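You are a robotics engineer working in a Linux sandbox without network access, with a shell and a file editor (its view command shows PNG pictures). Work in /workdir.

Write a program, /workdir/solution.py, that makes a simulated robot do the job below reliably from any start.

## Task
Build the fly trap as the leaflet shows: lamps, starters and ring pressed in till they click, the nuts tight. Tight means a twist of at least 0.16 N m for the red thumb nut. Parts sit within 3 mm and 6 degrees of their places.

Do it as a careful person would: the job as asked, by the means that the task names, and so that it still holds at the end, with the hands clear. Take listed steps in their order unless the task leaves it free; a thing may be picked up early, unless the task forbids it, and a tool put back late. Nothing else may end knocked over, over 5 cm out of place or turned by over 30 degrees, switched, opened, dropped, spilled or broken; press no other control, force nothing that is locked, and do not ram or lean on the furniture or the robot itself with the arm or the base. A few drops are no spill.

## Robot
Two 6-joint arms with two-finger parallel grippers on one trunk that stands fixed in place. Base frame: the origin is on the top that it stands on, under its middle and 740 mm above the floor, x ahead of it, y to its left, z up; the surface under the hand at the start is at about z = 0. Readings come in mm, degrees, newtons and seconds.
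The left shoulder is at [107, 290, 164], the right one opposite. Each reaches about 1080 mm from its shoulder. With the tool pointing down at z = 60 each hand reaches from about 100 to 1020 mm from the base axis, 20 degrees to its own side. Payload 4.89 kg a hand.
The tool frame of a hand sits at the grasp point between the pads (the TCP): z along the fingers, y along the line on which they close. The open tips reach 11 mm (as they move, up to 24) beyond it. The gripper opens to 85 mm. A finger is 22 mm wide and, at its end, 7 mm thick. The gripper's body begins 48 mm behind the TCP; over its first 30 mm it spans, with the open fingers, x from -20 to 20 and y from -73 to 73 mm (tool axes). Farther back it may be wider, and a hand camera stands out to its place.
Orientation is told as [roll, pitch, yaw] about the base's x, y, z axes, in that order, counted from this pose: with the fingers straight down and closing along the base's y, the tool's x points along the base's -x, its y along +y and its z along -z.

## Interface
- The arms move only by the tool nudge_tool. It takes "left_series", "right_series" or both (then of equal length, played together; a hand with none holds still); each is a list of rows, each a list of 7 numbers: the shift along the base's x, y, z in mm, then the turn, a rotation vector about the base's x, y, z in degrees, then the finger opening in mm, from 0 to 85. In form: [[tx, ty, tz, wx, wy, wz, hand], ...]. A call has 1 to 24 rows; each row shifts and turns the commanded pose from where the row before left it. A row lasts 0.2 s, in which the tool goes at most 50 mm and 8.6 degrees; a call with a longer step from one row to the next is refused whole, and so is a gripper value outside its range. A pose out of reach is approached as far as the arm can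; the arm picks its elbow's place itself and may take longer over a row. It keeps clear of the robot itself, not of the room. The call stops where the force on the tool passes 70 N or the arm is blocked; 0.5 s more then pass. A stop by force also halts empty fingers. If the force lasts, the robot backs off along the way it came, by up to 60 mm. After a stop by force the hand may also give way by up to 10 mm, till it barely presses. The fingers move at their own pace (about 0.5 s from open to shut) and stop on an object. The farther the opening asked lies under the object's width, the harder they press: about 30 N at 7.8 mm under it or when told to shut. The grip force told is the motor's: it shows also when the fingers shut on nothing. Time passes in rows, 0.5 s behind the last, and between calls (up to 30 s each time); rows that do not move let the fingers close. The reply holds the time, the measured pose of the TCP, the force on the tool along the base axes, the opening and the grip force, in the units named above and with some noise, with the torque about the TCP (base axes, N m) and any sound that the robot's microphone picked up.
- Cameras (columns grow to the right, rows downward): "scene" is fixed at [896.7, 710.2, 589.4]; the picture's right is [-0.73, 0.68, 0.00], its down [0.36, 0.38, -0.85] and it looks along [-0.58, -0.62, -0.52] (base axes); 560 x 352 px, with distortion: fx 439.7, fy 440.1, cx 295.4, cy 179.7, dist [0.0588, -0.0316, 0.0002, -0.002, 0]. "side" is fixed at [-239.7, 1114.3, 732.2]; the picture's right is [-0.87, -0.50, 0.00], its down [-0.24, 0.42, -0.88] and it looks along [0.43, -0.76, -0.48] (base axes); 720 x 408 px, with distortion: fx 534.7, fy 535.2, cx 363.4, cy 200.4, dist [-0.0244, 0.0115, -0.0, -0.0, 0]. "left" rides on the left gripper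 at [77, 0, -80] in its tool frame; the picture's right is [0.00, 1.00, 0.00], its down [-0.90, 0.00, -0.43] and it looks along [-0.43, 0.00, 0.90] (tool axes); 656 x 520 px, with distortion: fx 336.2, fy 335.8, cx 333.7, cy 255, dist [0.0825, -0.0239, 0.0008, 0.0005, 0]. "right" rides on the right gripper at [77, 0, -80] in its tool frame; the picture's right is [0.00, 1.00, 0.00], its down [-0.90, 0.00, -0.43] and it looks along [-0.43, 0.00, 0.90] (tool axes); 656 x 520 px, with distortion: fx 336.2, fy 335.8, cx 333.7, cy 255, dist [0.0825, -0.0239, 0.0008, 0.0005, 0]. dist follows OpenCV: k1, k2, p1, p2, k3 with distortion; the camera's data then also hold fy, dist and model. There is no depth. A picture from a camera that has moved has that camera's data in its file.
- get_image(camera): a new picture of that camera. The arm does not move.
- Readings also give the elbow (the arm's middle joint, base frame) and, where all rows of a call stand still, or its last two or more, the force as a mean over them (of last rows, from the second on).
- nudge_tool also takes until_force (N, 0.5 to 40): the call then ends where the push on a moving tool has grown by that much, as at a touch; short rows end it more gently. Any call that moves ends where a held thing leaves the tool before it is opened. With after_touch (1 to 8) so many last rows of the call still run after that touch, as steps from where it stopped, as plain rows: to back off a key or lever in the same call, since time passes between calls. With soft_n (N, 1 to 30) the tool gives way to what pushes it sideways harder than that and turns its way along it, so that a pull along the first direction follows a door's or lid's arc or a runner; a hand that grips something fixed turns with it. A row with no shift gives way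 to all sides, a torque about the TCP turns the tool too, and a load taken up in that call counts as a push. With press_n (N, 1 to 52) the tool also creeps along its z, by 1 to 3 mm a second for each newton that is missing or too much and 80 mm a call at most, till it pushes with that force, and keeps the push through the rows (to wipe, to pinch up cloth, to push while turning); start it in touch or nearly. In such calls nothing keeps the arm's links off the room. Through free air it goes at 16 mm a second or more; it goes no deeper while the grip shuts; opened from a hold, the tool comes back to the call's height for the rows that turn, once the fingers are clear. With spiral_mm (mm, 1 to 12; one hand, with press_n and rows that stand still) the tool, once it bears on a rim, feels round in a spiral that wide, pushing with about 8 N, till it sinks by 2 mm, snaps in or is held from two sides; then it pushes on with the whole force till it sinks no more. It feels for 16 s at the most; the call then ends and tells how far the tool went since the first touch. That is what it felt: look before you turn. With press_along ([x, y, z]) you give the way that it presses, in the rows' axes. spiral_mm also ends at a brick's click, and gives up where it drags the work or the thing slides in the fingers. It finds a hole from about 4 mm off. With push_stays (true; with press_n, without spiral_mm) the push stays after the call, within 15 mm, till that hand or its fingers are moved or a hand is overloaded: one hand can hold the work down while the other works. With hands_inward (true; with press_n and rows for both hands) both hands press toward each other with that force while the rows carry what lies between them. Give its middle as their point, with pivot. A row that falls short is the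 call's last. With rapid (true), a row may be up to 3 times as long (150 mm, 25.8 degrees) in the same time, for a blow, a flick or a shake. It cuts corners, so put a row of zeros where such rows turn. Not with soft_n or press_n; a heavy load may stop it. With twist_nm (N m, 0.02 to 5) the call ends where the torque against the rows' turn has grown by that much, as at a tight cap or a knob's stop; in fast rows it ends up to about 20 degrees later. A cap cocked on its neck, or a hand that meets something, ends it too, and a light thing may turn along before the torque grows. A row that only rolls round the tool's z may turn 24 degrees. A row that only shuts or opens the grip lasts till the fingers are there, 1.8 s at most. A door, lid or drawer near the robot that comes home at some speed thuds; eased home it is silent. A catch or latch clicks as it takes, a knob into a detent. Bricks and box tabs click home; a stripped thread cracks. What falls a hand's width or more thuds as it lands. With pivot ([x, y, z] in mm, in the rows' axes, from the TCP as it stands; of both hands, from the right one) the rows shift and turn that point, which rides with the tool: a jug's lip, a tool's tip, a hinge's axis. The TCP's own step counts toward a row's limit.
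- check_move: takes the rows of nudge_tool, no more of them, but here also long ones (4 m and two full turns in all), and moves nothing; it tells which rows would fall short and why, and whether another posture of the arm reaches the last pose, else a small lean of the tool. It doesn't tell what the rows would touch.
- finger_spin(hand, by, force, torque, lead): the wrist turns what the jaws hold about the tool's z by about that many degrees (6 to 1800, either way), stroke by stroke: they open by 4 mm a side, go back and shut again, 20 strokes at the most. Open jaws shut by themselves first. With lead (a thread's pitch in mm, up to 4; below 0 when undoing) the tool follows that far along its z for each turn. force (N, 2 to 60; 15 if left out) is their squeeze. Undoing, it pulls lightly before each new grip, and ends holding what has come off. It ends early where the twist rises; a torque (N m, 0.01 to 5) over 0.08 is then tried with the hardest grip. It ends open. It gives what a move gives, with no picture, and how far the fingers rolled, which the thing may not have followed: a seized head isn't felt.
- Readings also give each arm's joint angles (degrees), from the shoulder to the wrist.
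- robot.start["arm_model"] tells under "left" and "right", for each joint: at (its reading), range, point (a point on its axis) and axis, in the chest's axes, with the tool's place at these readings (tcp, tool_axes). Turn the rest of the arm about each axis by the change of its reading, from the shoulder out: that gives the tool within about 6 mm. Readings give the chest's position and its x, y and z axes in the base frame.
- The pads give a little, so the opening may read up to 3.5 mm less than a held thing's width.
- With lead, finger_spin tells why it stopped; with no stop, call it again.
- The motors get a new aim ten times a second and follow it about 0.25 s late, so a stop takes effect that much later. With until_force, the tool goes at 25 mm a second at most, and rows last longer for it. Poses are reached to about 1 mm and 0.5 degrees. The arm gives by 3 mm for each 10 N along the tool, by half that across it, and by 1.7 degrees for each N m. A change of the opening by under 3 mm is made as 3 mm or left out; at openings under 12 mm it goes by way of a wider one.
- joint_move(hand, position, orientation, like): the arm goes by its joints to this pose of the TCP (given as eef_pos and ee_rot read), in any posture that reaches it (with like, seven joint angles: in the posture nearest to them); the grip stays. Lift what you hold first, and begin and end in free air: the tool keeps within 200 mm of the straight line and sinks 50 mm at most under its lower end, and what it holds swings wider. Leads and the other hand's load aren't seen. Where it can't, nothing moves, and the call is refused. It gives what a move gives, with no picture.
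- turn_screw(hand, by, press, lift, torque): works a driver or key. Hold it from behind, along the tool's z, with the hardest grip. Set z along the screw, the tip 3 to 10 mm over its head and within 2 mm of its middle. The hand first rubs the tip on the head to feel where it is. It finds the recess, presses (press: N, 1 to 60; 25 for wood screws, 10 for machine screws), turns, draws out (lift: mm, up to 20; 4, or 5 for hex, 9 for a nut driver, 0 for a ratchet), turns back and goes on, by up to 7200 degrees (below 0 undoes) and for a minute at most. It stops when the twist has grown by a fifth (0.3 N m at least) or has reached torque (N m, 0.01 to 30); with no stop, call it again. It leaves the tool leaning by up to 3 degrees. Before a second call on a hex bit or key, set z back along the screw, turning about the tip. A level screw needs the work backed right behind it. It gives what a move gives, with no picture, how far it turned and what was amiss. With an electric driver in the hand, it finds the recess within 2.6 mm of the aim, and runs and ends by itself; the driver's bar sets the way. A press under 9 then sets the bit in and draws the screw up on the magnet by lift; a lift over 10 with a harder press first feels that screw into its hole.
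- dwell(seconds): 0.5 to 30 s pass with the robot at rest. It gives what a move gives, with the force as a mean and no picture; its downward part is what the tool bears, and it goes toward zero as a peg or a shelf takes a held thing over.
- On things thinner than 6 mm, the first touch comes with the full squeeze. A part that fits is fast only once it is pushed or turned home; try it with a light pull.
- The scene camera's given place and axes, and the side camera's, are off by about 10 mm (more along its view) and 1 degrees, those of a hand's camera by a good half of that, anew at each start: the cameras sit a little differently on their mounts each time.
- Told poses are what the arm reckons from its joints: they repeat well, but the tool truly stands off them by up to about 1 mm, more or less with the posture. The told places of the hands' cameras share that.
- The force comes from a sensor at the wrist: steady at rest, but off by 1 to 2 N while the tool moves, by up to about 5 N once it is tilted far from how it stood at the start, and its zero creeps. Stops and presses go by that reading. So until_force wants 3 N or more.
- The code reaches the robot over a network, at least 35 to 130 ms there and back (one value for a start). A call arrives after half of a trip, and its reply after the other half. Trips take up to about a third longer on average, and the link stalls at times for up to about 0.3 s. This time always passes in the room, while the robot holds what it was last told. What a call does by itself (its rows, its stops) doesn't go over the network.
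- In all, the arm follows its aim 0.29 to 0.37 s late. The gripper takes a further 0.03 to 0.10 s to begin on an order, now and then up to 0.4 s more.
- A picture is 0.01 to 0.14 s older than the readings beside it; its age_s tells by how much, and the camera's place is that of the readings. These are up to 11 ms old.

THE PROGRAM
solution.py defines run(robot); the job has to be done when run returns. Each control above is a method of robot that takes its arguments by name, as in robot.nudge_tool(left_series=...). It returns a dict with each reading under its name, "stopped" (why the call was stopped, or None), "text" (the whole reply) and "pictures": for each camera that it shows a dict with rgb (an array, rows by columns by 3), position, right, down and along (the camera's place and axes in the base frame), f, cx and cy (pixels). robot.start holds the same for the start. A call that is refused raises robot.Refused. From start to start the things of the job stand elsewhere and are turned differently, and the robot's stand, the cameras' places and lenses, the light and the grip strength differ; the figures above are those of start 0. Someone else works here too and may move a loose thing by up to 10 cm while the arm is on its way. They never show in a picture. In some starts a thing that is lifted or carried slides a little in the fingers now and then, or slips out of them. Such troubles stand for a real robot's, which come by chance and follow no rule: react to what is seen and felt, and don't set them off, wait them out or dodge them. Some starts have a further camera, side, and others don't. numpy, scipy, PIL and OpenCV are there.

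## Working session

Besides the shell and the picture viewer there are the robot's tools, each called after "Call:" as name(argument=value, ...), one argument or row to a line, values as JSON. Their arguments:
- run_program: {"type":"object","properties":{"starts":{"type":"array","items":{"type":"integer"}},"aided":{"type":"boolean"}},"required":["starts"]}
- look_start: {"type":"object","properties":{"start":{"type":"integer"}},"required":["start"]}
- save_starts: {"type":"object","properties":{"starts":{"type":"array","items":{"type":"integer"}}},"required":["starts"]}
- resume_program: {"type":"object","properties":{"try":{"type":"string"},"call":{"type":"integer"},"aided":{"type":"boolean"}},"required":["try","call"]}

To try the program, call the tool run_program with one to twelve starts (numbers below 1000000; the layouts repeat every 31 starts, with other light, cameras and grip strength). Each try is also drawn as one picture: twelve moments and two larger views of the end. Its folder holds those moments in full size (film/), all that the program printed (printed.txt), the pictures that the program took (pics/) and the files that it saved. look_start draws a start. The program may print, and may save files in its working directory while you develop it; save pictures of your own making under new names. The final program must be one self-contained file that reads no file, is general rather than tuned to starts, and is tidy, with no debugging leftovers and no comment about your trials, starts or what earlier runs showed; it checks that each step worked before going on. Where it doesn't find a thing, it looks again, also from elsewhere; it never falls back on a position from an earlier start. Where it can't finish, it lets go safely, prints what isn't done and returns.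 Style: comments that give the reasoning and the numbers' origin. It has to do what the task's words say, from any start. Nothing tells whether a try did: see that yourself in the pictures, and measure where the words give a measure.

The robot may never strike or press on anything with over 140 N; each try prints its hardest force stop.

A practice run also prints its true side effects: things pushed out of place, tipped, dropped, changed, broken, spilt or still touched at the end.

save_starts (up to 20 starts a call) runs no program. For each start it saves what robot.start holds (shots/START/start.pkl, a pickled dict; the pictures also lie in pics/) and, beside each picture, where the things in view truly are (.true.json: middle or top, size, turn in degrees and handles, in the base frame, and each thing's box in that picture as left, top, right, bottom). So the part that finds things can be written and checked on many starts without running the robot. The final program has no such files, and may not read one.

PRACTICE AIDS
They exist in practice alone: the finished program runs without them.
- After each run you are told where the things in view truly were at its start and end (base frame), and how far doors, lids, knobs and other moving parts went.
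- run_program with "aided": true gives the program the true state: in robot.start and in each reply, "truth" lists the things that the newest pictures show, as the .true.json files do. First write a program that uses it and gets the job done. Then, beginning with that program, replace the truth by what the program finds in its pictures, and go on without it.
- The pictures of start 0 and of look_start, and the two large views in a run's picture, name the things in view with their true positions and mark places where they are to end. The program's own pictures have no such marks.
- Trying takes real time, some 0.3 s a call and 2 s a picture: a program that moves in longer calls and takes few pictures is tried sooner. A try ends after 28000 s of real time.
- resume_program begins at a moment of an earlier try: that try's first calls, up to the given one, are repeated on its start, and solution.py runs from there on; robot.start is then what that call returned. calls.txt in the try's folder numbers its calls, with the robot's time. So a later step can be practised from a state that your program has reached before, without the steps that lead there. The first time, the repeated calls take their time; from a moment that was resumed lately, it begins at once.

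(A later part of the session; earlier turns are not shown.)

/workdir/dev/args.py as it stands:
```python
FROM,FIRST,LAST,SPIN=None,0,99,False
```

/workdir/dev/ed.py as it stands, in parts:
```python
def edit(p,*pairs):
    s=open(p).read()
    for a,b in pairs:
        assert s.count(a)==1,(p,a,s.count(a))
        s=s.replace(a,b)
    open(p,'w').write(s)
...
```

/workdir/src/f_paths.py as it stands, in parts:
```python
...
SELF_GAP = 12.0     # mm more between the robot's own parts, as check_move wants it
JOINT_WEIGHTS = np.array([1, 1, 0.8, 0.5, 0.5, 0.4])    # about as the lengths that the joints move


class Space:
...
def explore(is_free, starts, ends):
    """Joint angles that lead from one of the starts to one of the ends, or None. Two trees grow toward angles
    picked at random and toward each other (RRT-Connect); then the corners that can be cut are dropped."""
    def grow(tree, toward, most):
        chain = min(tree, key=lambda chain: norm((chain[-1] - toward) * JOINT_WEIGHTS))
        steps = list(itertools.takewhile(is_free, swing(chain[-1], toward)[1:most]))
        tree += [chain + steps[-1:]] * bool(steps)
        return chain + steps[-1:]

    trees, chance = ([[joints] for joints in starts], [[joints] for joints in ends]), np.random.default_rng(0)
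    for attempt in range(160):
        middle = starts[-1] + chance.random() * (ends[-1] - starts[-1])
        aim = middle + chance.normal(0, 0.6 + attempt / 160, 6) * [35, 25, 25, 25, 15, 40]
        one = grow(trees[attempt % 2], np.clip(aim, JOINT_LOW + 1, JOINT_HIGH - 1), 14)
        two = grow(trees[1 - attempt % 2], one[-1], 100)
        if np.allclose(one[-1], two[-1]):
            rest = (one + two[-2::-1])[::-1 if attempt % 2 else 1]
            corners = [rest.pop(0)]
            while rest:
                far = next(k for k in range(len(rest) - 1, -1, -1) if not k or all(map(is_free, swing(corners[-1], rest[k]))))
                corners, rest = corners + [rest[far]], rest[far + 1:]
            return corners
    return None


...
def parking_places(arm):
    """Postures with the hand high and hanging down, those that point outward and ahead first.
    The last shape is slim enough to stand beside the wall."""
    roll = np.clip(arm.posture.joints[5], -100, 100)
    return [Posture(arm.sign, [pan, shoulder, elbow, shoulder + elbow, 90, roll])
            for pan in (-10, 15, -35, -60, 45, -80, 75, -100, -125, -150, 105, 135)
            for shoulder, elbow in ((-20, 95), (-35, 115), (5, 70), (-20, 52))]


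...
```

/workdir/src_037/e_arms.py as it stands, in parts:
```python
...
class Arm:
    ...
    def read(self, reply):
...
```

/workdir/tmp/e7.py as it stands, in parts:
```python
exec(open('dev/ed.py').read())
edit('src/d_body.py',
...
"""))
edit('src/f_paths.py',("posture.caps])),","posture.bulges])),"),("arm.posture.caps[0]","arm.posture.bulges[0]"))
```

```bash
cd /workdir && cat tmp/q14.py tmp/q12.py; cat dev/dry.py dev/dryall.py dev/rand.py; cat src/e_arms.py
```

```text
exec(open('/workdir/dev/dry.py').read().split("if __name__")[0])
shop=offline('037_start62','before0'); _print('wall',shop.wall,flush=True)
def clear_hands(s): pass
dry(shop,0,15)
_go=Workshop.go
def go(self,arm,goal,then=()):
    t=time.time(); j=arm.posture.joints; r=_go(self,arm,goal,then); _print(arm.name,j.round(),'->',goal.joints.round(),r,round(time.time()-t,1),round(self.space(arm).gap(goal,arm.body()),1),traceback.extract_stack()[-2].name,traceback.extract_stack()[-3].name,flush=True); 
    N[0]+=not r
    if N[0]>14: sys.exit()
    return r
N=[0]
Workshop.go=go
dry(shop,15,20)
exec(open('/workdir/dev/dry.py').read().split("if __name__")[0])
shop=offline(sys.argv[1],'before0'); _print('wall',shop.wall)
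_b=build_in
def build_in(shop,seat):
    try: _b(shop,seat)
    except Trouble as t:
        if 'moved first' in str(t): raise
        _print(SEATS.index(seat),t,[f.name for f in traceback.extract_tb(sys.exc_info()[2])])
        for a in shop.arms: _print(a.name,a.posture.joints,a.tool[:3,3],shop.space(a).gap(a.posture,a.travelling_body()))
        pickle.dump([a.posture.joints for a in shop.arms],open('tmp/j.pkl','wb'))
        if len(sys.argv)>2: exec(open(sys.argv[2]).read(),globals())
        sys.exit()
_print(dry(shop))
"""Planner-only dry run: python dev/dry.py RUN STATE [first seat] ; vision is stubbed, the robot is kinematic."""
exec(open('/workdir/dev/dv.py').read())
import time,traceback,types
_print=print; V=False; NOTES=[]
def print(*a): NOTES.append(' '.join(map(str,a))); V and _print(*a)
class Fit:
    def __init__(s,jobs,sigma,sweep=None,start=None): s.values=np.zeros(len(sigma)); s.share=0.95; s.count=100; s.evidence=50
def _look(self):
    s=types.SimpleNamespace(eye=self.tool@MOUNT,tool=self.tool,opening=self.opening)
    s.robot=(self.posture.boxes()[:5]+self.other.posture.boxes()+(finger_boxes(self.opening)+hand_boxes(self.opening)[:-1]).at(self.tool)+empty_hand(self.other.opening).at(self.other.tool))
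    s.project=lambda p:p[:,:2]; s.colours=lambda p:np.ones((1,p.shape[1],3))*np.where(np.arange(p.shape[1])%10==0,2,1)[None,:,None]**np.array([LABEL(),0,0])
    return s
Arm.look=_look
RNG=np.random.default_rng(0)
def LABEL(): return int(RNG.integers(2))
_grasp=grasp
def grasp(arm,thing,hold):
    setattr(arm.robot,arm.name+'_width',hold.width); _grasp(arm,thing,hold)
_drag=slide_out
def slide_out(shop,thing,r):
    m=thing.middle(); shop.left.robot.left_width=shop.left.robot.right_width=0; _drag(shop,thing,r); print('pushed',thing.kind,m.round(),thing.middle().round())
def advance(shop,arm,seat,to,force,pace):
    out=still_out(shop,arm,seat); stop=0 if force>20 else seat.bears
    if force>20: arm.sounds+='snap'
    if out>max(to,stop)+0.01: arm.follow([[arm.aim,frame(shop.base.pose[:3,:3]@seat.away*(max(to,stop)-out))@arm.aim]],8)
    return to<stop
def find_again(shop,thing): pass
Fake.finger_spin=lambda s,**k: dict(s.start,**{'stopped':'twist','fingers rolled':0})
_set=set_down
def set_down(shop,arm,spots):
    t=arm.held; r=t.rested; _set(shop,arm,spots); print('moved',t.kind,'from',r[:2,3].round(),'to',t.pose[:2,3].round())
_nudge=Arm.nudge; WORST=[]
def _n2(self,steps,**o):
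    r=_nudge(self,steps,**o)
    if Posture.reaching(self.sign,self.tool) is None: print('UNREACHABLE',self.name,self.tool[:3,3],[f.name for f in traceback.extract_stack()[-6:-1]])
    return r
Arm.nudge=_n2
def dry(shop,first=0,last=99):
    NOTES.clear(); t0=time.time(); k=first
    for a in shop.arms: setattr(a.robot,a.name+'_width',a.hold.width if a.held else 0)
    try:
        homes=[(b,b.pose) for b in loose(shop,'block')]
        for k,seat in list(enumerate(SEATS))[first:last]:
            t=time.time(); insist(shop,seat,build_in,seat)
            for b,h in homes*(k==0): insist(shop,seat,put_back,b,h)
            if time.time()-t>15: print(f'slow {k} {seat.kind} {time.time()-t:.0f}s')
            V and _print(k,seat.kind,round(time.time()-t,1))
        clear_hands(shop); ok=True
    except (Trouble,Lost) as t: print('STOP',k,t); ok=False
    return ok,round(time.time()-t0),shop.left.robot.rows//5,list(NOTES)
if __name__=='__main__':
    V=True
    _print(dry(offline(sys.argv[1],sys.argv[2]),*map(int,sys.argv[3:])))
exec(open('/workdir/dev/dry.py').read().split("if __name__")[0])
for a in sys.argv[1:]:
    try: _print(a,dry(offline(a,'before0')),flush=True)
    except Exception: _print(a,traceback.format_exc()[-600:],flush=True)
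"""random-layout planner test: python dev/rand.py seed0 seed1"""
exec(open('/workdir/dev/dry.py').read().split("if __name__")[0])
STATES=[r.split('/')[-2] for r in sorted(glob.glob('/workdir/runs/024*/state_before0.pkl'))]
def layout(seed):
    g=np.random.default_rng(seed); shop=offline(STATES[seed%len(STATES)],'before0')
    small=[t for k in ('tray','lamp','starter','nut','ring') for t in loose(shop,k)]
    for t in small: shop.things.remove(t)
    cols=np.vstack([a.posture.balls(0,1) for a in shop.arms]); by=shop.base.pose[1,3]
    for t in small:
        side=-1 if t.kind in('tray','nut') else 1
        while True:
            x=g.normal(230,130) if g.random()<0.75 else g.uniform(20,680); y=by+side*g.normal(280,170)
            m=t.middle(); pose=shift(x,y)@turn(z=g.uniform(0,360))@shift(-m[0],-m[1])@t.pose; b=t.shape.boxes.at(pose)
            if 10<x<690 and not (abs(y)>400 and x<160) and b.gap(sum((o.boxes() for o in shop.things[1:]),MAST),19)>15 and b.gap_to_balls(cols)>15 and shop.wall+60<y<shop.wall+1240 and b.gap(sum((o.boxes() for o in shop.things),MAST),9)>1 and b.gap_to_balls(cols)>4: break
        t.pose=t.rested=pose; shop.things.append(t)
    return shop
_lu=label_up
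def label_up(shop,t):
    global LABEL
    want=not hasattr(t,'seen'); n=[0]; t.seen=1; keep=t.pose
    _lu(shop,t); t.pose=keep if not want else t.pose
if __name__=='__main__':
    for seed in range(int(sys.argv[1]),int(sys.argv[2])):
        try:
            r=dry(layout(seed)); _print(seed,r[:3],[n for n in r[3] if not n.startswith('moved') and 'moved first' not in n],sum('moved first' in n for n in r[3]),flush=True)
        except Exception: _print(seed,traceback.format_exc()[-600:],flush=True)
# ----------------------------------------------------------------------------
# Moving one arm
# ----------------------------------------------------------------------------
FAST = 46.0             # mm a row, just under the 50 that a row may go
DEGREES_PER_MM = 0.175  # a row of 46 mm may turn by 8 degrees, just under the limit of 8.6
MOST_ROWS = 24
SLIP = 28.0             # mm that a part can slide down the pads and still be held


class Trouble(Exception):
    """A step did not go as meant. Whoever catches it looks again and tries anew."""


class NoWay(Trouble):
    """An arm can't get to where it should be; nothing was touched."""


class Gone(Trouble):
    """A thing is not where it was thought to be: it was moved, or it slipped out of the fingers."""

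    def __init__(self, thing, why):
        super().__init__(f"the {thing.kind} {why}")
        self.thing = thing


class Lost(Exception):
    """Trying again won't help."""


def step_between(start, end):
    """Shift and rotation vector from one pose to another, as a row wants them."""
    return np.r_[end[:3, 3] - start[:3, 3], rotation_between(start, end)]


def stepped(pose, step):
    return frame(pose[:3, 3] + step[:3], turn(*step[3:])[:3, :3] @ pose[:3, :3])


def effort(start, end):
    """Length of a move in mm, where a turn counts as the shift that takes as long."""
    step = step_between(start, end)
    return max(norm(step[:3]), norm(step[3:]) / DEGREES_PER_MM)


def straight(start, end, spacing):
    step = step_between(start, end)
    return [stepped(start, part * step) for part in np.linspace(0, 1, 2 + int(effort(start, end) / spacing))]


def resampled(poses, pace):
    """Poses at most `pace` apart along a path. Long rows start and end gently, or the lagging arm cuts corners."""
    ends = np.r_[0, np.cumsum([effort(a, b) + 1e-6 for a, b in zip(poses, poses[1:])])]
    for count in itertools.count(math.ceil(ends[-1] / pace)):
        rank = np.minimum(np.arange(count), np.arange(count)[::-1])
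        shares = np.minimum(1, (rank + 0.7) / 1.7) if pace > 10 else np.ones(count)
        if shares.sum() * pace >= ends[-1]:
            break
    places = np.interp(np.cumsum(shares) / shares.sum() * ends[-1], ends, np.arange(len(poses)))
    before = np.minimum(places.astype(int), len(poses) - 2)
    return [stepped(poses[k], (place - k) * step_between(poses[k], poses[k + 1])) for k, place in zip(before, places)]


class Arm:
    """One arm with its gripper and camera. `tool` is its measured pose, and `aim` the pose that rows start from."""

    def __init__(self, robot, name, sign):
        self.robot, self.name, self.sign = robot, name, sign
        self.other = None
        self.camera_fix = np.zeros(6)       # how the camera truly sits on its mount
        self.held = self.hold = None        # the thing in the fingers, and how it was taken
        self.grip = None                    # its pose in the tool frame
        self.sounds = ""
        self.read(robot.start)
        self.aim, self.asked = self.tool, self.opening

    def read(self, reply):
        def told(what):
            return np.array(reply[f"{self.name}_{what}"], float)

        self.tool = frame(told("eef_pos"), Rotation.from_euler("xyz", told("ee_rot"), degrees=True).as_matrix()) @ DOWN
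        self.opening = float(np.clip(told("opening"), 0, 85))
        self.force = told("mean force" if f"{self.name}_mean force" in reply else "ft_force")
        self.torque = told("wrist_torque")
        self.posture = Posture(self.sign, np.delete(told("joint angles"), 2))    # the third reading is a dummy
        if self.held:
            self.held.pose = self.tool @ self.grip

    def call(self, control, **arguments):
        try:
            reply = getattr(self.robot, control)(**arguments)
        except self.robot.Refused as refusal:
            raise Trouble(f"{control} was refused: {refusal}") from refusal
        self.read(reply)
        self.other.read(reply)
        self.sounds += reply["text"]
        return reply

    def nudge(self, steps, **options):
        """Plays these steps; returns why the call was stopped, or None."""
        rows = [[float(value) for value in (*step, self.asked)] for step in steps]
        stopped = self.call("nudge_tool", **{f"{self.name}_series": rows}, **options)["stopped"]
        for step in steps:
            self.aim = stepped(self.aim, step)
        # The joints stick, and scatter the tool by half a millimetre about its aim. Making up for all of that
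        # in the next move would double the scatter, so only a part of it is believed.
        lost = stopped or effort(self.aim, self.tool) > 5
        self.aim = stepped(self.aim, (1.0 if lost else 0.3) * step_between(self.aim, self.tool))
        if self.held and (self.opening < 0.3 * self.hold.width or "left the tool" in (stopped or "")):
            thing, self.held = self.held, None
            raise Gone(thing, "slipped out of the fingers")
        return stopped

    def follow(self, legs, pace=FAST, **options):
        """Runs along paths of poses, with a short rest between them; returns why it was stopped, or None."""
        steps = []
        for leg in legs:
            poses = [leg[0]] + resampled(leg, pace)
            steps += [np.zeros(6)] * bool(steps) + [step_between(a, b) for a, b in zip(poses, poses[1:])]
        for part in np.array_split(steps, math.ceil(len(steps) / MOST_ROWS)):
            stopped = self.nudge(part, **options)
            if stopped:
                return stopped
        return None

    def glide(self, goal, pace=20.0):
        """Goes straight through free air."""
        stopped = self.follow([[self.aim, goal]], pace)
        if stopped or effort(self.tool, goal) > 10:
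            raise Trouble(f"the {self.name} arm did not arrive ({stopped or 'out of reach'})")

    def objection(self, poses):
        """Why the robot would fall short on its way through these poses, or "" if it wouldn't."""
        if not self.held and abs(self.opening - self.asked) > 5:    # it reckons with the fingers as they stand
            self.open_to(self.asked)
        poses = [self.aim] + poses
        rows = [[float(value) for value in (*step_between(a, b), self.asked)] for a, b in zip(poses, poses[1:])]
        try:
            text = self.robot.check_move(**{f"{self.name}_series": rows})["text"]
        except self.robot.Refused as refusal:
            return str(refusal)
        return text if "fall short" in text else ""

    def feel(self, goal, force, pace):
        """Goes straight until the push has grown by `force`; tells whether it did."""
        return bool(self.follow([[self.aim, goal]], pace, until_force=force))

    def open_to(self, opening):
        self.asked = float(np.clip(opening, 0, 85))
        self.nudge([np.zeros(6)])

    def body(self, opening=None):
        """The hand and what it holds, in the tool frame."""
        opening = self.opening if opening is None else opening
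        boxes = finger_boxes(opening) + hand_boxes(opening)
        return boxes + self.held.shape.boxes.at(self.grip) if self.held else boxes

    def travelling_body(self):
        """Empty fingers go to the opening asked within a move's first rows. A load may slide down unnoticed."""
        if self.held:
            return self.body() + self.held.shape.boxes.at(shift(z=SLIP - 8) @ self.grip)
        return self.body(self.asked)

    def look(self):
        self.nudge(np.zeros((2, 6)))    # after a move the arm creeps on for most of a second
        picture = self.robot.get_image(camera=self.name)["pictures"][self.name]
        # The camera's told axes are steadier than the tool's angles, which come rounded to 0.1 degree.
        axes = Rotation.from_matrix(np.column_stack([picture[key] for key in ("right", "down", "along")]))
        tool = frame(self.tool[:3, 3], axes.as_matrix() @ MOUNT[:3, :3].T)
        shot = Shot(picture, tool @ MOUNT @ displaced(self.camera_fix), tool, self.opening)
        shot.arm = self
        # What the robot itself hides; the camera's own box is the hand's last.
        shot.robot = (self.posture.boxes()[:5] + self.other.posture.boxes()
                      + (finger_boxes(self.opening) + hand_boxes(self.opening)[:-1]).at(tool)
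                      + (finger_boxes(self.other.opening) + hand_boxes(self.other.opening)).at(self.other.tool))
        return shot

    def tool_for_eye(self, eye):
        return eye @ inv(MOUNT @ displaced(self.camera_fix))
```

```bash
cd /workdir && cat src/l_seating.py src/m_clearing.py src/k_watching.py
```

```text
# ----------------------------------------------------------------------------
# Putting a part in its place
# ----------------------------------------------------------------------------
POST_FOOT = DECK - 4
ROOF_LEVEL = POST_FOOT + 112
PITCH = 1.0     # mm, of the M6 rods
PROUD = 4.5     # mm: the touch tells that a part is home; a look from afar, which errs by 2 mm, backs that up
TIGHT = 0.2     # N m: the 0.16 asked for, plus what the wrist's reading may be off


class Seat:
    """A part's place in the base's frame. It comes in against `away`, first meets the trap `entry` mm out,
    and slides freely until it `bears` that far out: on its seat, on a catch or on the thread."""

    def __init__(self, kind, pose, entry, away=Z, clicks=False):
        self.kind, self.pose, self.entry, self.away, self.clicks = kind, pose, entry, away, clicks
        self.bears = 7.0 if kind == "nut" else 1.4 if clicks else 0.1

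    def out(self, distance):
        """The shift from the place to this far out. The tray rides in the middle of its 3 mm of headroom."""
        return frame(self.away * distance + Z * (1.5 if self.kind == "tray" else 0))


# In the leaflet's order.
SEATS = ([Seat("tray", shift(-29.5, 0, 6), 80.5, away=-X)]
         + [Seat("lamp", shift(SOCKET_X, y, DECK - 10), 10, clicks=True) for y in (LAMP_Y, -LAMP_Y)]
         + [Seat("starter", shift(SOCKET_X, y, DECK - 8), 8, clicks=True) for y in (STARTER_Y, -STARTER_Y)]
         + [Seat("card", shift(SLOT_X, 0, DECK - 12), 12)]
         + [Seat("post", shift(x, y, POST_FOOT), ROD_TOP - POST_FOOT) for x, y in RODS]
         + [Seat("wide grille", shift(x, 0, DECK), ROOF_LEVEL - DECK) for x in (53, -53)]
         + [Seat("narrow grille", shift(0, y, DECK) @ turn(z=90), ROOF_LEVEL - DECK) for y in (93, -93)]
         + [Seat("roof", shift(z=ROOF_LEVEL), ROD_TOP - ROOF_LEVEL)]
         + [Seat("nut", shift(x, y, ROOF_LEVEL + 4), ROD_TOP - ROOF_LEVEL - 4) for x, y in RODS]
         + [Seat("ring", shift(z=ROOF_LEVEL + 24 - 13.8), 13.8, clicks=True)])


def ways_in(shop, arm, thing, seat, grip, opening):
    """The seat's pose in each of its alike turns that this grip can bring the part to, best first."""
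    space, blinds = shop.space(arm, [thing], other_gives_way=True), shop.blinds([thing])
    ways = []
    for place in (seat.pose @ alike for alike in turned_alike(seat.kind)):
        poses = [shop.base.pose @ seat.out(out) @ place for out in np.linspace(0, seat.entry + SLIP + 10, 6)]
        tools = [pose @ inv(grip) for pose in poses]
        gap = space.least_gap(arm.sign, tools, empty_hand(opening), 4)
        if gap > 1:
            hidden = blinds.hide((tools[-2] @ MOUNT)[:3, 3], thing.shape.boxes.at(poses[-2]).corners()).any(0).mean()
            roll = abs(Posture.reaching(arm.sign, tools[0]).joints[5])
            ways.append((3 * hidden + roll / 100 - gap / 2, len(ways), place))
    return [place for _, _, place in sorted(ways)]


def hover(shop, arm, seat):
    """Carries the part to outside its place; returns that place and whether the other arm watches."""
    thing = arm.held
    places = ways_in(shop, arm, thing, seat, arm.grip, arm.hold.opening)
    if not places:
        raise NoWay(f"the {thing.kind} can't be put in as it is held")
    place = places[0]

    def tool_at(out, lift=0.0):
        return shop.base.pose @ shift(z=lift) @ seat.out(out) @ place @ inv(arm.grip)

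    # The first stop is far enough out for a part that has slid in the fingers on the way.
    far = (seat.entry + 10, SLIP + 10) if thing.kind == "tray" else (seat.entry + SLIP + 10, 0)
    shop.travel(arm, tool_at(*far), then=[tool_at(0)])
    near = shop.base.pose @ seat.out(seat.entry + 4) @ place
    tools = [arm.tool, tool_at(seat.entry), tool_at(0)]
    return place, post_watcher(shop, arm, thing.shape.boxes.at(near).corners(), tools)


def still_out(shop, arm, seat):
    """How far the held part has yet to go."""
    return (apply(inv(shop.base.pose), arm.held.pose[:3, 3]) - seat.pose[:3, 3]) @ seat.away


def advance(shop, arm, seat, to, force, pace):
    """Goes straight on from where the tool is until the part is `to` mm out; tells whether it met something."""
    way = shop.base.pose[:3, :3] @ seat.away * (to - still_out(shop, arm, seat))
    return still_out(shop, arm, seat) > to + 0.3 and arm.feel(frame(way) @ arm.aim, force, pace)


def tap_offsets(seat, count):
    """Sideways offsets that wind outward from nothing like a sunflower's seeds, to 2 mm at the 25th.
    A panel is tried across its slot with each end on its own; the roof is also turned a little."""
    a, b = 0.4 * math.sqrt(count) * np.array([math.cos(2.4 * count), math.sin(2.4 * count)])
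    third = 0.25 * math.sqrt(count) * math.sin(1.7 * count)
    reach = norm(SHAPES[seat.kind].boxes.halves[0, :2])
    if seat.kind == "tray":
        return shift(0, a, third / 2)
    if seat.kind == "card" or seat.kind.endswith("grille"):
        return shift(a, third) @ turn(z=math.degrees(0.7 * b / reach))
    return shift(a, b) @ turn(z=math.degrees(third / max(reach, 40)))


def slide_home(shop, arm, seat, place):
    """Slides the part in until it bears. Where it catches before that, it is lifted and tapped down a little to
    one side. Taps of under 4 N neither push the light trap about much nor turn a panel in the fingers."""
    middle, aside, deepest, misses = seat.pose, seat.pose, math.inf, 0
    while misses < 14:
        inside, free = still_out(shop, arm, seat) < seat.entry - 1.2, arm.force
        force = 3.5 + (min(misses, 3) + 6 * seat.clicks) * inside
        # A stop comes 0.3 s late, so the tool creeps wherever it may meet something.
        stages = [(seat.entry - 6, force, 0.7), (seat.bears + 7, force + 2, 4), (seat.bears - 5, force + 2, 1)]
        for to, limit, pace in stages if seat.entry > 16 else [(seat.bears - 5, force, 0.7)]:
            if advance(shop, arm, seat, to, limit, pace):
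                break
        caught = still_out(shop, arm, seat)
        # A plug that is half in can only be resting on its catch.
        if caught < (seat.entry / 2 if seat.clicks else seat.bears + 1.4):
            return
        if caught < deepest - 2:
            middle, deepest, misses = aside, caught, 0
        # A chamfer pushes the part toward the hole; under 1.5 N that is lost in the sensor's noise.
        push = shop.base.pose[:3, :3].T @ (arm.force - free)
        push -= seat.away * (push @ seat.away)
        if norm(push) > 1.5:
            middle = aside = frame(0.5 * unit(push)) @ aside
        else:
            aside = middle @ tap_offsets(seat, misses)
        misses += 1
        arm.glide(shop.base.pose @ seat.out(caught + 1.5) @ aside @ inv(seat.pose) @ place @ inv(arm.grip), 4)
    raise Trouble(f"the {seat.kind} does not go in")


def press_home(shop, arm, seat):
    """Tells whether the catch snapped, which takes 14 to 20 N. The arm gives by 1 mm for each 3 N, so it aims
    well past the place."""
    for force in (24, 32, 40):
        if "snap" not in arm.sounds:
            advance(shop, arm, seat, -4 - force / 2.5, force, 1)
    return "snap" in arm.sounds


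def let_go(arm, back=50.0):
    arm.held = None
    arm.open_to(arm.hold.opening)
    arm.glide(backed(arm.tool, back), 10)


def take_again(shop, arm, thing):
    """Grips a part that stands in its seat, squarely from above."""
    hold = min(holds_from_above(thing.kind), key=lambda hold: 200 * hold.cost + effort(arm.tool, hold.tool(thing)))
    arm.asked = hold.opening
    shop.travel(arm, hold.tool(thing, 45))
    grasp(arm, thing, hold)


def tighten(shop, arm):
    """Spins a nut that sits on its rod down the six turns to the roof. Tells whether it is tight: the wrist has met
    the twist, and another try from a fresh grip has gained nothing."""
    nut = arm.held
    if angle_between(arm.tool[:3, 2], -Z) > 3:    # the wrist only spins about its own axis
        let_go(arm)
        nut.pose = frame(nut.pose[:3, 3]) @ turn(z=heading(arm.tool[:3, 1]))
        take_again(shop, arm, nut)
    arm.held = None
    for _ in range(6):
        reply = arm.call("finger_spin", hand=arm.name, by=1800, lead=PITCH, force=15, torque=TIGHT)
        arm.aim, why = arm.tool, reply["stopped"] or ""
        if why and "twist" not in why:
            return False
        if why and reply["fingers rolled"] < 20:
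            # A last pull for a margin; on the smooth nut the pads slip at little more than this.
            arm.call("finger_spin", hand=arm.name, by=30, lead=PITCH, force=30, torque=1.5 * TIGHT)
            arm.aim = arm.tool
            return True
    return False


def look_at_seat(shop, arm, thing, seat, place, watched):
    """How far out of its place the part stands, now that the hand has left it. In doubt, other sides are tried."""
    def further_looks():
        corners = thing.shape.boxes.at(place).corners()
        outer_end = apply(shop.base.pose, corners[np.argsort(corners @ seat.away)[-4:]].mean(0))
        for azimuth in (30, -120, 150, -60):
            shot = close_look(shop, [outer_end], [azimuth, azimuth + 30], (35, 20), (280, 350), [thing])
            if shot:
                place_trap(shop, shot)
                yield [shot]

    # The card leans in its slot by up to 3 degrees.
    stances = [frame(seat.away * out) @ place for out in (0, 4, 8)]
    stances += [place @ turn(y=lean) for lean in (2.5, -2.5) if seat.kind == "card"]
    for shots in itertools.chain([sight(shop, arm, watched)], further_looks()):
        best, best_share = None, 0.45
        for stance in stances:
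            thing.pose = shop.base.pose @ stance
            fit = fit_resting(thing, shots, shop.blinds([thing]).grown(-0.3), sigma=(2, 2, 2, 1.5, 1.5, 3))
            off = step_between(place, inv(shop.base.pose) @ thing.pose)
            in_line = norm(np.cross(off[:3], seat.away)) < 3 and norm(off[3:]) < 6    # as the task has it
            if in_line and fit.share > best_share and fit.count >= 12:
                best, best_share = off[:3] @ seat.away, fit.share + 0.1
        thing.pose = shop.base.pose @ frame(seat.away * (best or 0.0)) @ place
        if best is not None:
            return best
    raise Gone(thing, "does not sit in its place")


def put_in(shop, arm, seat):
    """Brings the held part home, lets go and checks it. One that still stands proud is gripped again."""
    thing = arm.held
    place, watched = hover(shop, arm, seat)
    arm.sounds = ""
    for attempt in range(3):
        try:
            if attempt:
                take_again(shop, arm, thing)
            else:
                line_up(shop, arm, seat.out(seat.entry + (10 if thing.kind == "tray" else 4)) @ place, watched)
            slide_home(shop, arm, seat, place)
            fast = tighten(shop, arm) if seat.kind == "nut" else not seat.clicks or press_home(shop, arm, seat)
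        except Gone as gone:
            if gone.thing is not thing:
                raise
            fast = False    # it slipped, and may well have dropped into its place
        let_go(arm)
        if look_at_seat(shop, arm, thing, seat, place, watched and not attempt) < PROUD and fast:
            thing.pose, thing.support = shop.base.pose @ place, shop.base
            return
    raise Lost(f"the {seat.kind} does not go home")
# ----------------------------------------------------------------------------
# Making room, and finding what has strayed
# ----------------------------------------------------------------------------
# What the tray and the fingers on its handle sweep in front of the base.
LANE = Boxes.spanning((-166, -70, -50, 50, 0, 30), (-205, -166, -32, 32, 0, 30))
# The room that the finished trap takes.
TRAP = Boxes.spanning((-72, 72, -112, 112, 0, 180))
# Around the arms' feet and the mast's, where few holds are in reach.
FEET = Boxes.spanning((-100, 190, 290, 550, 0, 50), (-100, 190, -550, -290, 0, 50), (-100, 110, -110, 110, 0, 50))


def loose(shop, kind=None):
    """The things that aren't built in, or those of one kind."""
    return [thing for thing in shop.things if shop.base not in (thing, thing.support) and kind in (None, thing.kind)]


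def spots_near(shop, thing, pose, room, reserved, yaws=(0,), cell=20):
    """Poses on the table around this one, nearest first, where the thing has so much room on all sides."""
    taken = sum((other.boxes() for other in shop.standing([thing])), MAST + reserved)
    columns = np.vstack([arm.posture.balls(0, 1) for arm in shop.arms])
    middle = apply(pose @ inv(thing.pose), thing.middle())
    steps, border = cell * np.arange(-15, 16), 60 + room
    for dx, dy in sorted(itertools.product(steps, steps), key=lambda step: math.hypot(*step)):
        if 60 < middle[0] + dx < TABLE_FAR - border and 80 < middle[1] + dy - shop.wall < TABLE_WIDTH - border:
            for yaw in yaws:
                spot = moved_about(middle, (dx, dy, 0, 0, 0, yaw)) @ pose
                boxes = thing.shape.boxes.at(spot)
                if boxes.gap(taken, room + 1) >= room and boxes.gap_to_balls(columns) >= room:
                    yield spot


def ways_down(shop, arm, thing, spots, grip, opening):
    """(spot, tool poses over it, on it and away) for each of these spots that the hand has room at."""
    space, hand = shop.space(arm, [thing], other_gives_way=True, top=-5.0), empty_hand(opening)
    for spot in spots:
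        tool = spot @ inv(grip)
        way = [shift(z=30) @ tool, tool, backed(tool, STAND_OFF)]
        if all(space.gap(Posture.reaching(arm.sign, pose), hand, 4) > 2 for pose in way):
            yield spot, way


def pick_to_carry(shop, thing, spots):
    return pick(shop, thing, holds_for_carrying,
                lambda arm, hold: any(ways_down(shop, arm, thing, spots, inv(hold.pose), hold.opening)))


def set_down(shop, arm, spots):
    """Sets the held thing down on the first of these spots that the hand can get to."""
    thing = arm.held
    for spot, way in ways_down(shop, arm, thing, spots, arm.grip, arm.hold.opening):
        try:
            shop.travel(arm, way[0], then=way[1:])
        except NoWay:
            continue
        arm.glide(shift(z=18) @ way[1], 8)
        arm.feel(shift(z=-3) @ way[1], 4, 1.5)
        let_go(arm)
        thing.pose, thing.rested, thing.support = spot, spot, None
        return
    raise NoWay(f"there is no spot to set the {thing.kind} down")


def tipped_spots(shop, thing, hold):
    """Spots for an upturned part, turned about the closing line so that the hand comes to lean the other way.
    A quarter turn lays a round part on its side; 120 degrees take the tray over its far edge and past its balance."""
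    leaning = np.cross(Z, (thing.rested @ hold.pose)[:3, 2])
    if norm(leaning) < 0.3:
        return []
    angle = 120 if thing.kind == "tray" else 90
    pose = moved_about(thing.rested[:3, 3], (0, 0, 0, *(angle * unit(leaning)))) @ thing.rested
    pose = shift(z=-thing.shape.boxes.at(pose).corners()[:, 2].min()) @ pose
    return itertools.islice(spots_near(shop, thing, pose, 50, FEET, (0, 60, -60, 120, -120, 180), 45), 0, 300, 5)


def lay_aside(shop, arm):
    """Sets down what the hand holds, as it rested before or else just as it hangs. Tells whether it will stay so."""
    thing, lane = arm.held, LANE.at(shop.base.pose)
    try:
        set_down(shop, arm, [thing.rested] if thing.support else spots_near(shop, thing, thing.rested, 20, lane))
        return True
    except NoWay:
        hanging = shift(z=-thing.boxes().corners()[:, 2].min()) @ thing.pose
        set_down(shop, arm, itertools.islice(spots_near(shop, thing, hanging, 50, lane + FEET), 0, 400, 10))
        return False


def within_grasp(shop, thing, move=np.zeros(3)):
    """Whether a hand could get hold of the thing after this shift."""
    start, thing.pose = thing.pose, frame(move) @ thing.pose
    possible = any(plan_pick(shop, thing, holds_for_carrying(thing), lambda arm, hold: True))
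    thing.pose = start
    return possible


def ways_out(shop, thing, reserved):
    """Straight shifts along the table that bring a thing into the open, best first."""
    others = sum((other.boxes() for other in shop.standing([thing])), MAST)
    others += Boxes.spanning((-900, 1500, -1200, shop.wall, 0, 1500))
    columns, middle = np.vstack([arm.posture.balls(0, 1) for arm in shop.arms]), thing.middle()

    def room(move):
        boxes = thing.boxes().at(frame(move))
        return min(boxes.gap(others, 60), boxes.gap_to_balls(columns) / 2)

    moves = [turn(z=angle)[:3, 0] * length for angle in range(0, 360, 15) for length in (40, 80, 120)]
    moves = [move for move in moves if TABLE_NEAR + 90 < middle[0] + move[0] < TABLE_FAR - 60
             and middle[1] + move[1] < shop.wall + TABLE_WIDTH - 80
             and min(room(part * move) for part in (0.25, 0.5, 0.75, 1)) > min(room(0 * move), 3) - 0.5]
    moves.sort(key=lambda move: norm(move) / 8 - min(room(move), 2 * thing.boxes().at(frame(move)).gap(reserved)))
    return [move for move in moves if within_grasp(shop, thing, move)] or moves


def behind(thing, along):
    """Tool poses with the shut fingers, which are 14 mm thick, low on the table and 4 mm behind the thing."""
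    middle = thing.middle() * [1, 1, 0] + 7 * Z
    spot = middle + along * (((thing.boxes().corners() - middle) @ along).min() - 18)
    return [hold.pose for hold in holds_around(spot, Z, along, 0, 9, LEANS, plays=[0], room=7)]


def on_top(thing, along):
    """Tool poses with the shut fingertips on the thing."""
    spot = np.r_[thing.middle()[:2], thing.boxes().corners()[:, 2].max()]
    return [hold.pose for lean, angle in itertools.product(LEANS[:5], (0, 90, 45, -45))
            for hold in holds_around(spot, Z, apply(turn(z=angle), along), 0, 0, [lean], plays=[0])]


def slide_out(shop, thing, reserved):
    """Slides a thing that leaves the fingers no room into the open. They push it from behind, or where they don't
    fit there, press on it and draw it along."""
    spaces = {arm: shop.space(arm, [thing], other_gives_way=True, top=-5.0) for arm in shop.arms}
    arms = sorted(shop.arms, key=lambda arm: -arm.sign * thing.middle()[1])
    for contacts, move, arm in itertools.product((behind, on_top), ways_out(shop, thing, reserved), arms):
        for start in contacts(thing, unit(move)):
            end = frame(move + 8 * unit(move)) @ start
            way = [start, frame(move / 2) @ start, end, backed(end, STAND_OFF), backed(start, STAND_OFF)]
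            if all(foot_room(pose, 0) > 92 and spaces[arm].gap(Posture.reaching(arm.sign, pose), empty_hand(0), 4) > 2
                   for pose in way):
                arm.asked = 0.0
                try:
                    shop.travel(arm, way[-1], then=way[:-1])
                except NoWay:
                    break
                arm.glide(backed(start, 20))
                if contacts is on_top:
                    arm.feel(shift(z=-8) @ start, 4, 1.5)
                    arm.follow([[arm.aim, frame(move) @ arm.aim]], 4, press_n=5, press_along=[0, 0, -1])
                elif not arm.feel(start, 6, 4):
                    arm.feel(end, 8, 4)
                shop.moved(thing, frame((arm.tool - start)[:3, 3] * [1, 1, 0]))
                arm.glide(frame(-5 * unit(move)) @ backed(arm.tool, STAND_OFF), 10)
                return
    raise NoWay(f"the {thing.kind} can't be got out from where it lies")


def move_aside(shop, thing, reserved, will_do=lambda: True):
    """Brings a thing to a free spot outside what is reserved, such that `will_do` holds with it lying there."""
    def does(spot):
        thing.pose = spot
        return will_do()

    start, yaws = thing.pose, (0,) if thing.kind == "block" else (0, 60, -60, 120, -120, 180)
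    roomy = list(itertools.islice(spots_near(shop, thing, start, 35, reserved + FEET, yaws, 45), 1, 600, 5))
    spots = list(itertools.islice(filter(does, roomy), 18)) or roomy
    thing.pose = start
    try:
        arm = pick_to_carry(shop, thing, spots)
    except NoWay:
        slide_out(shop, thing, reserved)
        find_again(shop, thing)
        return
    set_down(shop, arm, itertools.chain(spots, roomy, spots_near(shop, thing, start, 20, reserved)))


def relocate(shop, thing, shots, area):
    """Finds a thing anew in these shots, and moves its load along; tells whether it turned up somewhere else."""
    known = [other for other in shop.things if thing not in (other, other.support)]
    for found in find(thing.kind, 1, shots, known, area) if thing.kind in LOOKS else ():
        alike = [found.pose] + [found.pose @ turn(z=180)] * thing.kind.endswith("board")
        pose = min(alike, key=lambda pose: effort(pose, thing.pose))
        if effort(pose, thing.pose) > 4:
            shop.moved(thing, pose @ inv(thing.pose))
            thing.support = None
            return True
    return False


def find_again(shop, thing):
    """Looks for a thing that has moved: first around where it was last known, then all over the table.
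    It may have dropped back to where it was picked up, or have gone along with its rack."""
    x, y = thing.middle()[:2]
    nearby = (close_look(shop, [(x, y, 60)], [azimuth, azimuth + 45, azimuth - 45], (10, 25), (380, 460),
                         [thing, thing.support, *shop.load_of(thing.support or thing)])
              for azimuth in np.roll((0, 90, -90), shop.setbacks - 1))
    shots, thing.pose = [], thing.rested
    for shot in filter(None, itertools.chain(nearby, (view(shop, arm, eye) for arm, eye in lookouts(shop)))):
        shots.append(shot)
        area = (x - 200, x + 200, y - 200, y + 200) if len(shots) < 3 else shop.table()
        if (any(relocate(shop, sought, shots, area) for sought in (thing, thing.support) if sought)
                or look_again(shop, thing, shot, 0.7)):
            return
    raise Lost(f"the {thing.kind} is nowhere to be seen")
# ----------------------------------------------------------------------------
# Lining a held part up with its place. A hand's own camera judges depth poorly, so the idle arm looks on from
# the side. Each camera sees the part and the trap in one picture, which cancels the arms' own errors.
# ----------------------------------------------------------------------------
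def post_watcher(shop, arm, points, tools):
    """Brings the idle arm to where it sees these points from the side, clear of the working arm at all these
    tool poses; tells whether it got there. The best view is along the fingers' closing line, across the way
    in which a part can slide, but a nut would be hidden behind a finger from there. The black ring only shows
    from high up, against the roof. After a setback, another side gets its turn."""
    watcher, target = arm.other, np.mean(points, axis=0)
    along = heading(arm.tool[:3, 1])
    best_aside = (65 if arm.held.kind == "nut" else 0) + (0, 0, 30, 50)[shop.setbacks % 4]
    tilts = (45, 35) if arm.held.kind == "ring" else (65, 55, 45, 35)
    postures = [Posture.reaching(arm.sign, tool) for tool in tools]
    spaces = [Space(shop.boxes(), posture, arm.body(arm.hold.opening)) for posture in postures if posture]
    blinds = shop.blinds([arm.held]).grown(-0.5) + empty_hand(arm.opening).at(arm.tool) + arm.posture.boxes()
    options = []
    for azimuth, tilt, distance in itertools.product(range(0, 360, 15), tilts, (230, 280, 340, 420)):
        eye = eye_on(target, azimuth, tilt, distance)
        hidden = blinds.hide(eye[:3, 3], points).any(0).mean()
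        aside = abs(wrap(azimuth - along, 180))
        cost = 8 * hidden + ((aside - best_aside) / 35) ** 2 + (65 - tilt) / 20 + distance / 70
        options += [(cost + dip / 60, len(options), eye @ turn(x=dip)) for dip in (0, 18)]
    tries = 0
    for _, _, eye in sorted(options, key=lambda option: option[:2]):
        posture = Posture.reaching(watcher.sign, watcher.tool_for_eye(eye))
        if all(space.gap(posture, empty_hand(85), 18) > TRAVEL_GAP for space in spaces):
            watcher.asked = 85.0
            if shop.go(watcher, posture):
                return True
            tries += 1
            if tries > 4:
                break
    return False


def fit_trap(shop, shot, reach=4.0):
    """The trap's pose as this shot has it. Posts and roof, once built in, help to tie the base down."""
    marks = [shop.base] + [thing for thing in shop.load_of(shop.base) if thing.kind in ("post", "roof")]
    pivot, seen = shop.base.middle(), inv(shot.eye)
    jobs = [(shot, mark.shape, lambda v, pose=mark.pose: seen @ moved_about(pivot, v) @ pose,
             (shot.robot.grown(1.5) + shop.blinds([mark]).grown(-0.3)).at(seen)) for mark in marks]
    sweep = {0: (reach, reach / 8), 1: (reach, reach / 8), 5: (reach / 4, reach / 16)}
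    fit = Fit(jobs, (reach, reach, 1.0, 0.2, 0.2, reach / 4), sweep)
    fit.moved = moved_about(pivot, fit.values)
    return fit


def place_trap(shop, shot):
    """The trap stands loose and shifts a little under the work, so each look corrects its pose."""
    fit = fit_trap(shop, shot)
    if fit.share > 0.5 and fit.count > 40:
        shop.moved(shop.base, fit.moved)
    return fit


def link_by_load(shop, arm, own, watcher):
    """The roof hides the trap from its own hand's camera. Then the part ties the watcher's shot to that hand,
    and the watcher alone places the trap."""
    measure_grip(shop, arm, [own])
    seen = Thing(arm.held.kind, arm.held.pose)
    if fit_resting(seen, [watcher], shop.blinds([arm.held]), 3, 0, (2, 2, 2, 0.1, 0.1, 0.2)).share > 0.6:
        watcher.eye = arm.held.pose @ inv(seen.pose) @ watcher.eye
        place_trap(shop, watcher)


def sight(shop, arm, watched):
    """Shots from the working hand and the watcher, brought into one frame by what both show of the trap."""
    shots = [arm.look()] + ([arm.other.look()] if watched else [])
    fits = [place_trap(shop, shots[0])]
    for shot in shots[1:]:
        if arm.held and fits[0].count <= 40:
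            link_by_load(shop, arm, *shots)
        fits.append(fit_trap(shop, shot))
        if fits[-1].share > 0.5:
            shot.eye = inv(fits[-1].moved) @ shot.eye
    if max((fit.share for fit in fits if fit.count > 100), default=1.0) < 0.35:
        raise Gone(shop.base, "is not where it was")
    return shots


def line_up(shop, arm, place, watched):
    """Measures the part in the hand and moves it to `place` on the base, until a look finds little to correct.
    The ring is measured from afar only: close up, its black plug merges with the black hole."""
    for _ in range(4):
        measure_grip(shop, arm, sight(shop, arm, watched))
        goal = shop.base.pose @ place @ inv(arm.grip)
        off = effort(arm.tool, goal)
        if arm.feel(goal, 7, 5):
            raise Trouble(f"the {arm.held.kind} met something on its way in")
        if off < 7 or arm.held.kind == "ring":
            return
```

```bash
cd /workdir && timeout 300 python tmp/q14.py 2>&1 | tail -40
```

```text
wall -636.0
right [ 38.   4. 103. 107.  90. -52.] -> [ 45. -20.  52.  32.  90. -52.] True 0.0 39.2 travel approach
left [  25.   33.   58.   54.   75. -159.] -> [ 68.  32.  88. 120.  90. -22.] True 0.1 40.0 travel approach
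left [ 68.  34.  90. 124.  90. -22.] -> [ 26.  -0. 107. 106.  90.  -4.] True 0.1 36.0 travel hover
right [ 45. -20.  52.  32.  90. -52.] -> [  17.   12.   95.   96.   52. -106.] True 0.0 33.2 post_watcher hover
right [  17.   12.   95.   96.   52. -106.] -> [ 135.    5.   70.   75.   90. -100.] True 1.1 20.1 travel approach
left [ 26.  -1. 106. 105.  90.  -4.] -> [ 71.  33.  90. 133.  83. -36.] True 0.1 22.6 travel approach
left [ 71.  36.  89. 135.  83. -35.] -> [ 43.  13.  95. 120.  93.  13.] True 0.0 38.0 travel hover
right [ 135.    5.   70.   75.   90. -100.] -> [  -3.    2.  102.   80.   58. -130.] False 0.8 39.1 post_watcher hover
right [ 135.    5.   70.   75.   90. -100.] -> [  17.   31.   62.   54.   80. -167.] False 0.7 24.2 post_watcher hover
right [ 135.    5.   70.   75.   90. -100.] -> [  12.   25.   71.   59.   74. -159.] False 0.7 27.0 post_watcher hover
right [ 135.    5.   70.   75.   90. -100.] -> [   2.   11.   91.   72.   63. -140.] False 0.8 39.1 post_watcher hover
right [ 135.    5.   70.   75.   90. -100.] -> [   3.    0.  107.   97.   71. -119.] False 0.7 31.0 post_watcher hover
left [ 44.  12.  96. 120.  93.  13.] -> [ 42.  18.  84. 103.  90.  12.] True 0.0 36.2 travel take_again
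left [ 42.  18.  84. 102.  90.  12.] -> [ 66.  41.  71. 113.  90. -35.] True 0.0 38.1 travel approach
left [ 66.  43.  73. 116.  90. -35.] -> [ 33. -11. 116. 105.  90.   3.] True 0.0 38.0 travel hover
right [ 135.    5.   70.   75.   90. -100.] -> [  21.   -0.  109.  101.   51. -101.] False 0.7 33.2 post_watcher hover
right [ 135.    5.   70.   75.   90. -100.] -> [  34.   34.   57.   57.   69. -152.] False 0.8 33.2 post_watcher hover
right [ 135.    5.   70.   75.   90. -100.] -> [  30.   26.   71.   66.   63. -142.] False 0.7 31.6 post_watcher hover
right [ 135.    5.   70.   75.   90. -100.] -> [  23.    9.   97.   88.   54. -117.] False 0.7 31.6 post_watcher hover
right [ 135.    5.   70.   75.   90. -100.] -> [ 21.  -8. 120. 116.  51. -82.] False 0.7 26.8 post_watcher hover
left [ 33. -11. 115. 104.  90.   3.] -> [ 66.  54.  50. 111.  80. -56.] True 0.0 17.0 travel approach
left [ 67.  57.  50. 114.  80. -56.] -> [ 48.   5. 105. 122.  88. -11.] True 0.1 36.6 travel hover
right [ 135.    5.   70.   75.   90. -100.] -> [ -13.  -36.  132.   85.   52. -107.] False 0.7 40.0 post_watcher hover
right [ 135.    5.   70.   75.   90. -100.] -> [   8.    5.   97.   69.   67. -149.] False 0.8 40.0 post_watcher hover
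right [ 135.    5.   70.   75.   90. -100.] -> [   2.   -3.  106.   74.   63. -140.] False 0.7 39.1 post_watcher hover
right [ 135.    5.   70.   75.   90. -100.] -> [  -9.  -23.  124.   82.   55. -120.] False 0.7 40.0 post_watcher hover
right [ 135.    5.   70.   75.   90. -100.] -> [ -1. -32. 132. 100.  69. -90.] False 0.7 31.0 post_watcher hover
```

```bash
cd /workdir && python - <<'E'
exec(open('dev/ed.py').read())
edit('src/f_paths.py',
("""        aim = middle + chance.normal(0, 0.6 + attempt / 160, 6) * [35, 25, 25, 25, 15, 40]
""","""        aim = middle + chance.normal(0, 0.6 + attempt / 160, 6) * [35, 25, 25, 25, 15, 40]
        if attempt % 3 == 2:    # drawn up, the arm swings round in the least room
            aim[1:5] = *DRAWN_UP, sum(DRAWN_UP), 90
"""),
("""JOINT_WEIGHTS = np.array([1, 1, 0.8, 0.5, 0.5, 0.4])    # about as the lengths that the joints move
""","""JOINT_WEIGHTS = np.array([1, 1, 0.8, 0.5, 0.5, 0.4])    # about as the lengths that the joints move
DRAWN_UP = (-8, 36)     # shoulder and elbow, with the hand high over the arm's own foot
"""),
("""    The last shape is slim enough to stand beside the wall.\"\"\"""","""    The last two shapes are slim enough to stand beside the wall.\"\"\""""),
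("""            for pan in (-10, 15, -35, -60, 45, -80, 75, -100, -125, -150, 105, 135)
            for shoulder, elbow in ((-20, 95), (-35, 115), (5, 70), (-20, 52))]""",
"""            for pan in (-10, 15, -35, -60, 45, -80, 75, -100, -125, -150, 105, 135)
            for shoulder, elbow in ((-20, 95), (-35, 115), (5, 70), (-20, 52), DRAWN_UP)]"""))
E
python dev/build.py dev/args.py dev/main.py; timeout 300 python tmp/q14.py 2>&1 | tail -40
```

```text
built 2662 lines
wall -636.0
right [ 38.   4. 103. 107.  90. -52.] -> [ 45. -20.  52.  32.  90. -52.] True 0.0 39.2 travel approach
left [  25.   33.   58.   54.   75. -159.] -> [ 68.  32.  88. 120.  90. -22.] True 0.1 40.0 travel approach
left [ 68.  34.  90. 124.  90. -22.] -> [ 26.  -0. 107. 106.  90.  -4.] True 0.0 36.0 travel hover
right [ 45. -20.  52.  32.  90. -52.] -> [  17.   12.   95.   96.   52. -106.] True 0.0 33.2 post_watcher hover
right [  17.   12.   95.   96.   52. -106.] -> [  75.   -8.   36.   28.   90. -100.] True 0.2 18.2 travel approach
left [ 26.  -1. 106. 105.  90.  -4.] -> [ 71.  33.  90. 133.  83. -36.] True 0.1 22.6 travel approach
left [ 71.  36.  89. 135.  83. -35.] -> [ 43.  13.  95. 120.  93.  13.] True 0.0 38.0 travel hover
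right [  75.   -8.   36.   28.   90. -100.] -> [  -3.    2.  102.   80.   58. -130.] True 0.4 39.1 post_watcher hover
left [ 44.  12.  96. 120.  93.  13.] -> [ 42.  18.  84. 103.  90.  12.] True 0.0 33.2 travel take_again
left [ 42.  18.  84. 102.  90.  12.] -> [ 66.  41.  71. 113.  90. -35.] True 0.2 23.1 travel approach
left [ 66.  43.  73. 116.  90. -35.] -> [ 33. -11. 116. 105.  90.   3.] True 0.0 38.0 travel hover
right [  -3.    2.  102.   80.   58. -130.] -> [  21.   -0.  109.  101.   51. -101.] True 0.0 33.2 post_watcher hover
right [  21.   -0.  109.  101.   51. -101.] -> [ -10.  -20.   95.   75.   90. -100.] True 0.0 40.0 travel approach
left [ 33. -11. 115. 104.  90.   3.] -> [ 66.  54.  50. 111.  80. -56.] True 0.5 17.0 travel approach
left [ 67.  57.  50. 114.  80. -56.] -> [ 48.   5. 105. 122.  88. -11.] True 0.3 36.6 travel hover
right [ -10.  -20.   95.   75.   90. -100.] -> [ -13.  -36.  132.   85.   52. -107.] True 0.0 40.0 post_watcher hover
left [ 48.   3. 106. 121.  88. -12.] -> [ 50.  11.  94. 105.  90. -10.] True 0.0 33.2 travel take_again
left [ 50.  11.  93. 104.  90. -10.] -> [ 75. -20.  52.  32.  90. -10.] True 0.0 40.0 travel approach
right [ -13.  -36.  132.   85.   52. -107.] -> [ 76.  31.  90. 120.  90. -53.] True 0.0 24.8 travel approach
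right [ 76.  33.  91. 124.  90. -53.] -> [ 13. -24. 139. 131.  41. 110.] True 0.1 40.0 travel hand_over
left [ 75. -20.  52.  32.  90. -10.] -> [ 13. -27. 134. 122.  41.  20.] True 0.0 11.3 hand_over build_in
left [ 19. -20. 136. 137.  43.  28.] -> [ 38.   3.  99. 103.  90. -52.] True 0.0 25.7 travel hover
right [  3. -34. 135. 105.  39.  95.] -> [  27.   27.   47.   57.   82. -154.] True 0.2 40.0 post_watcher hover
```

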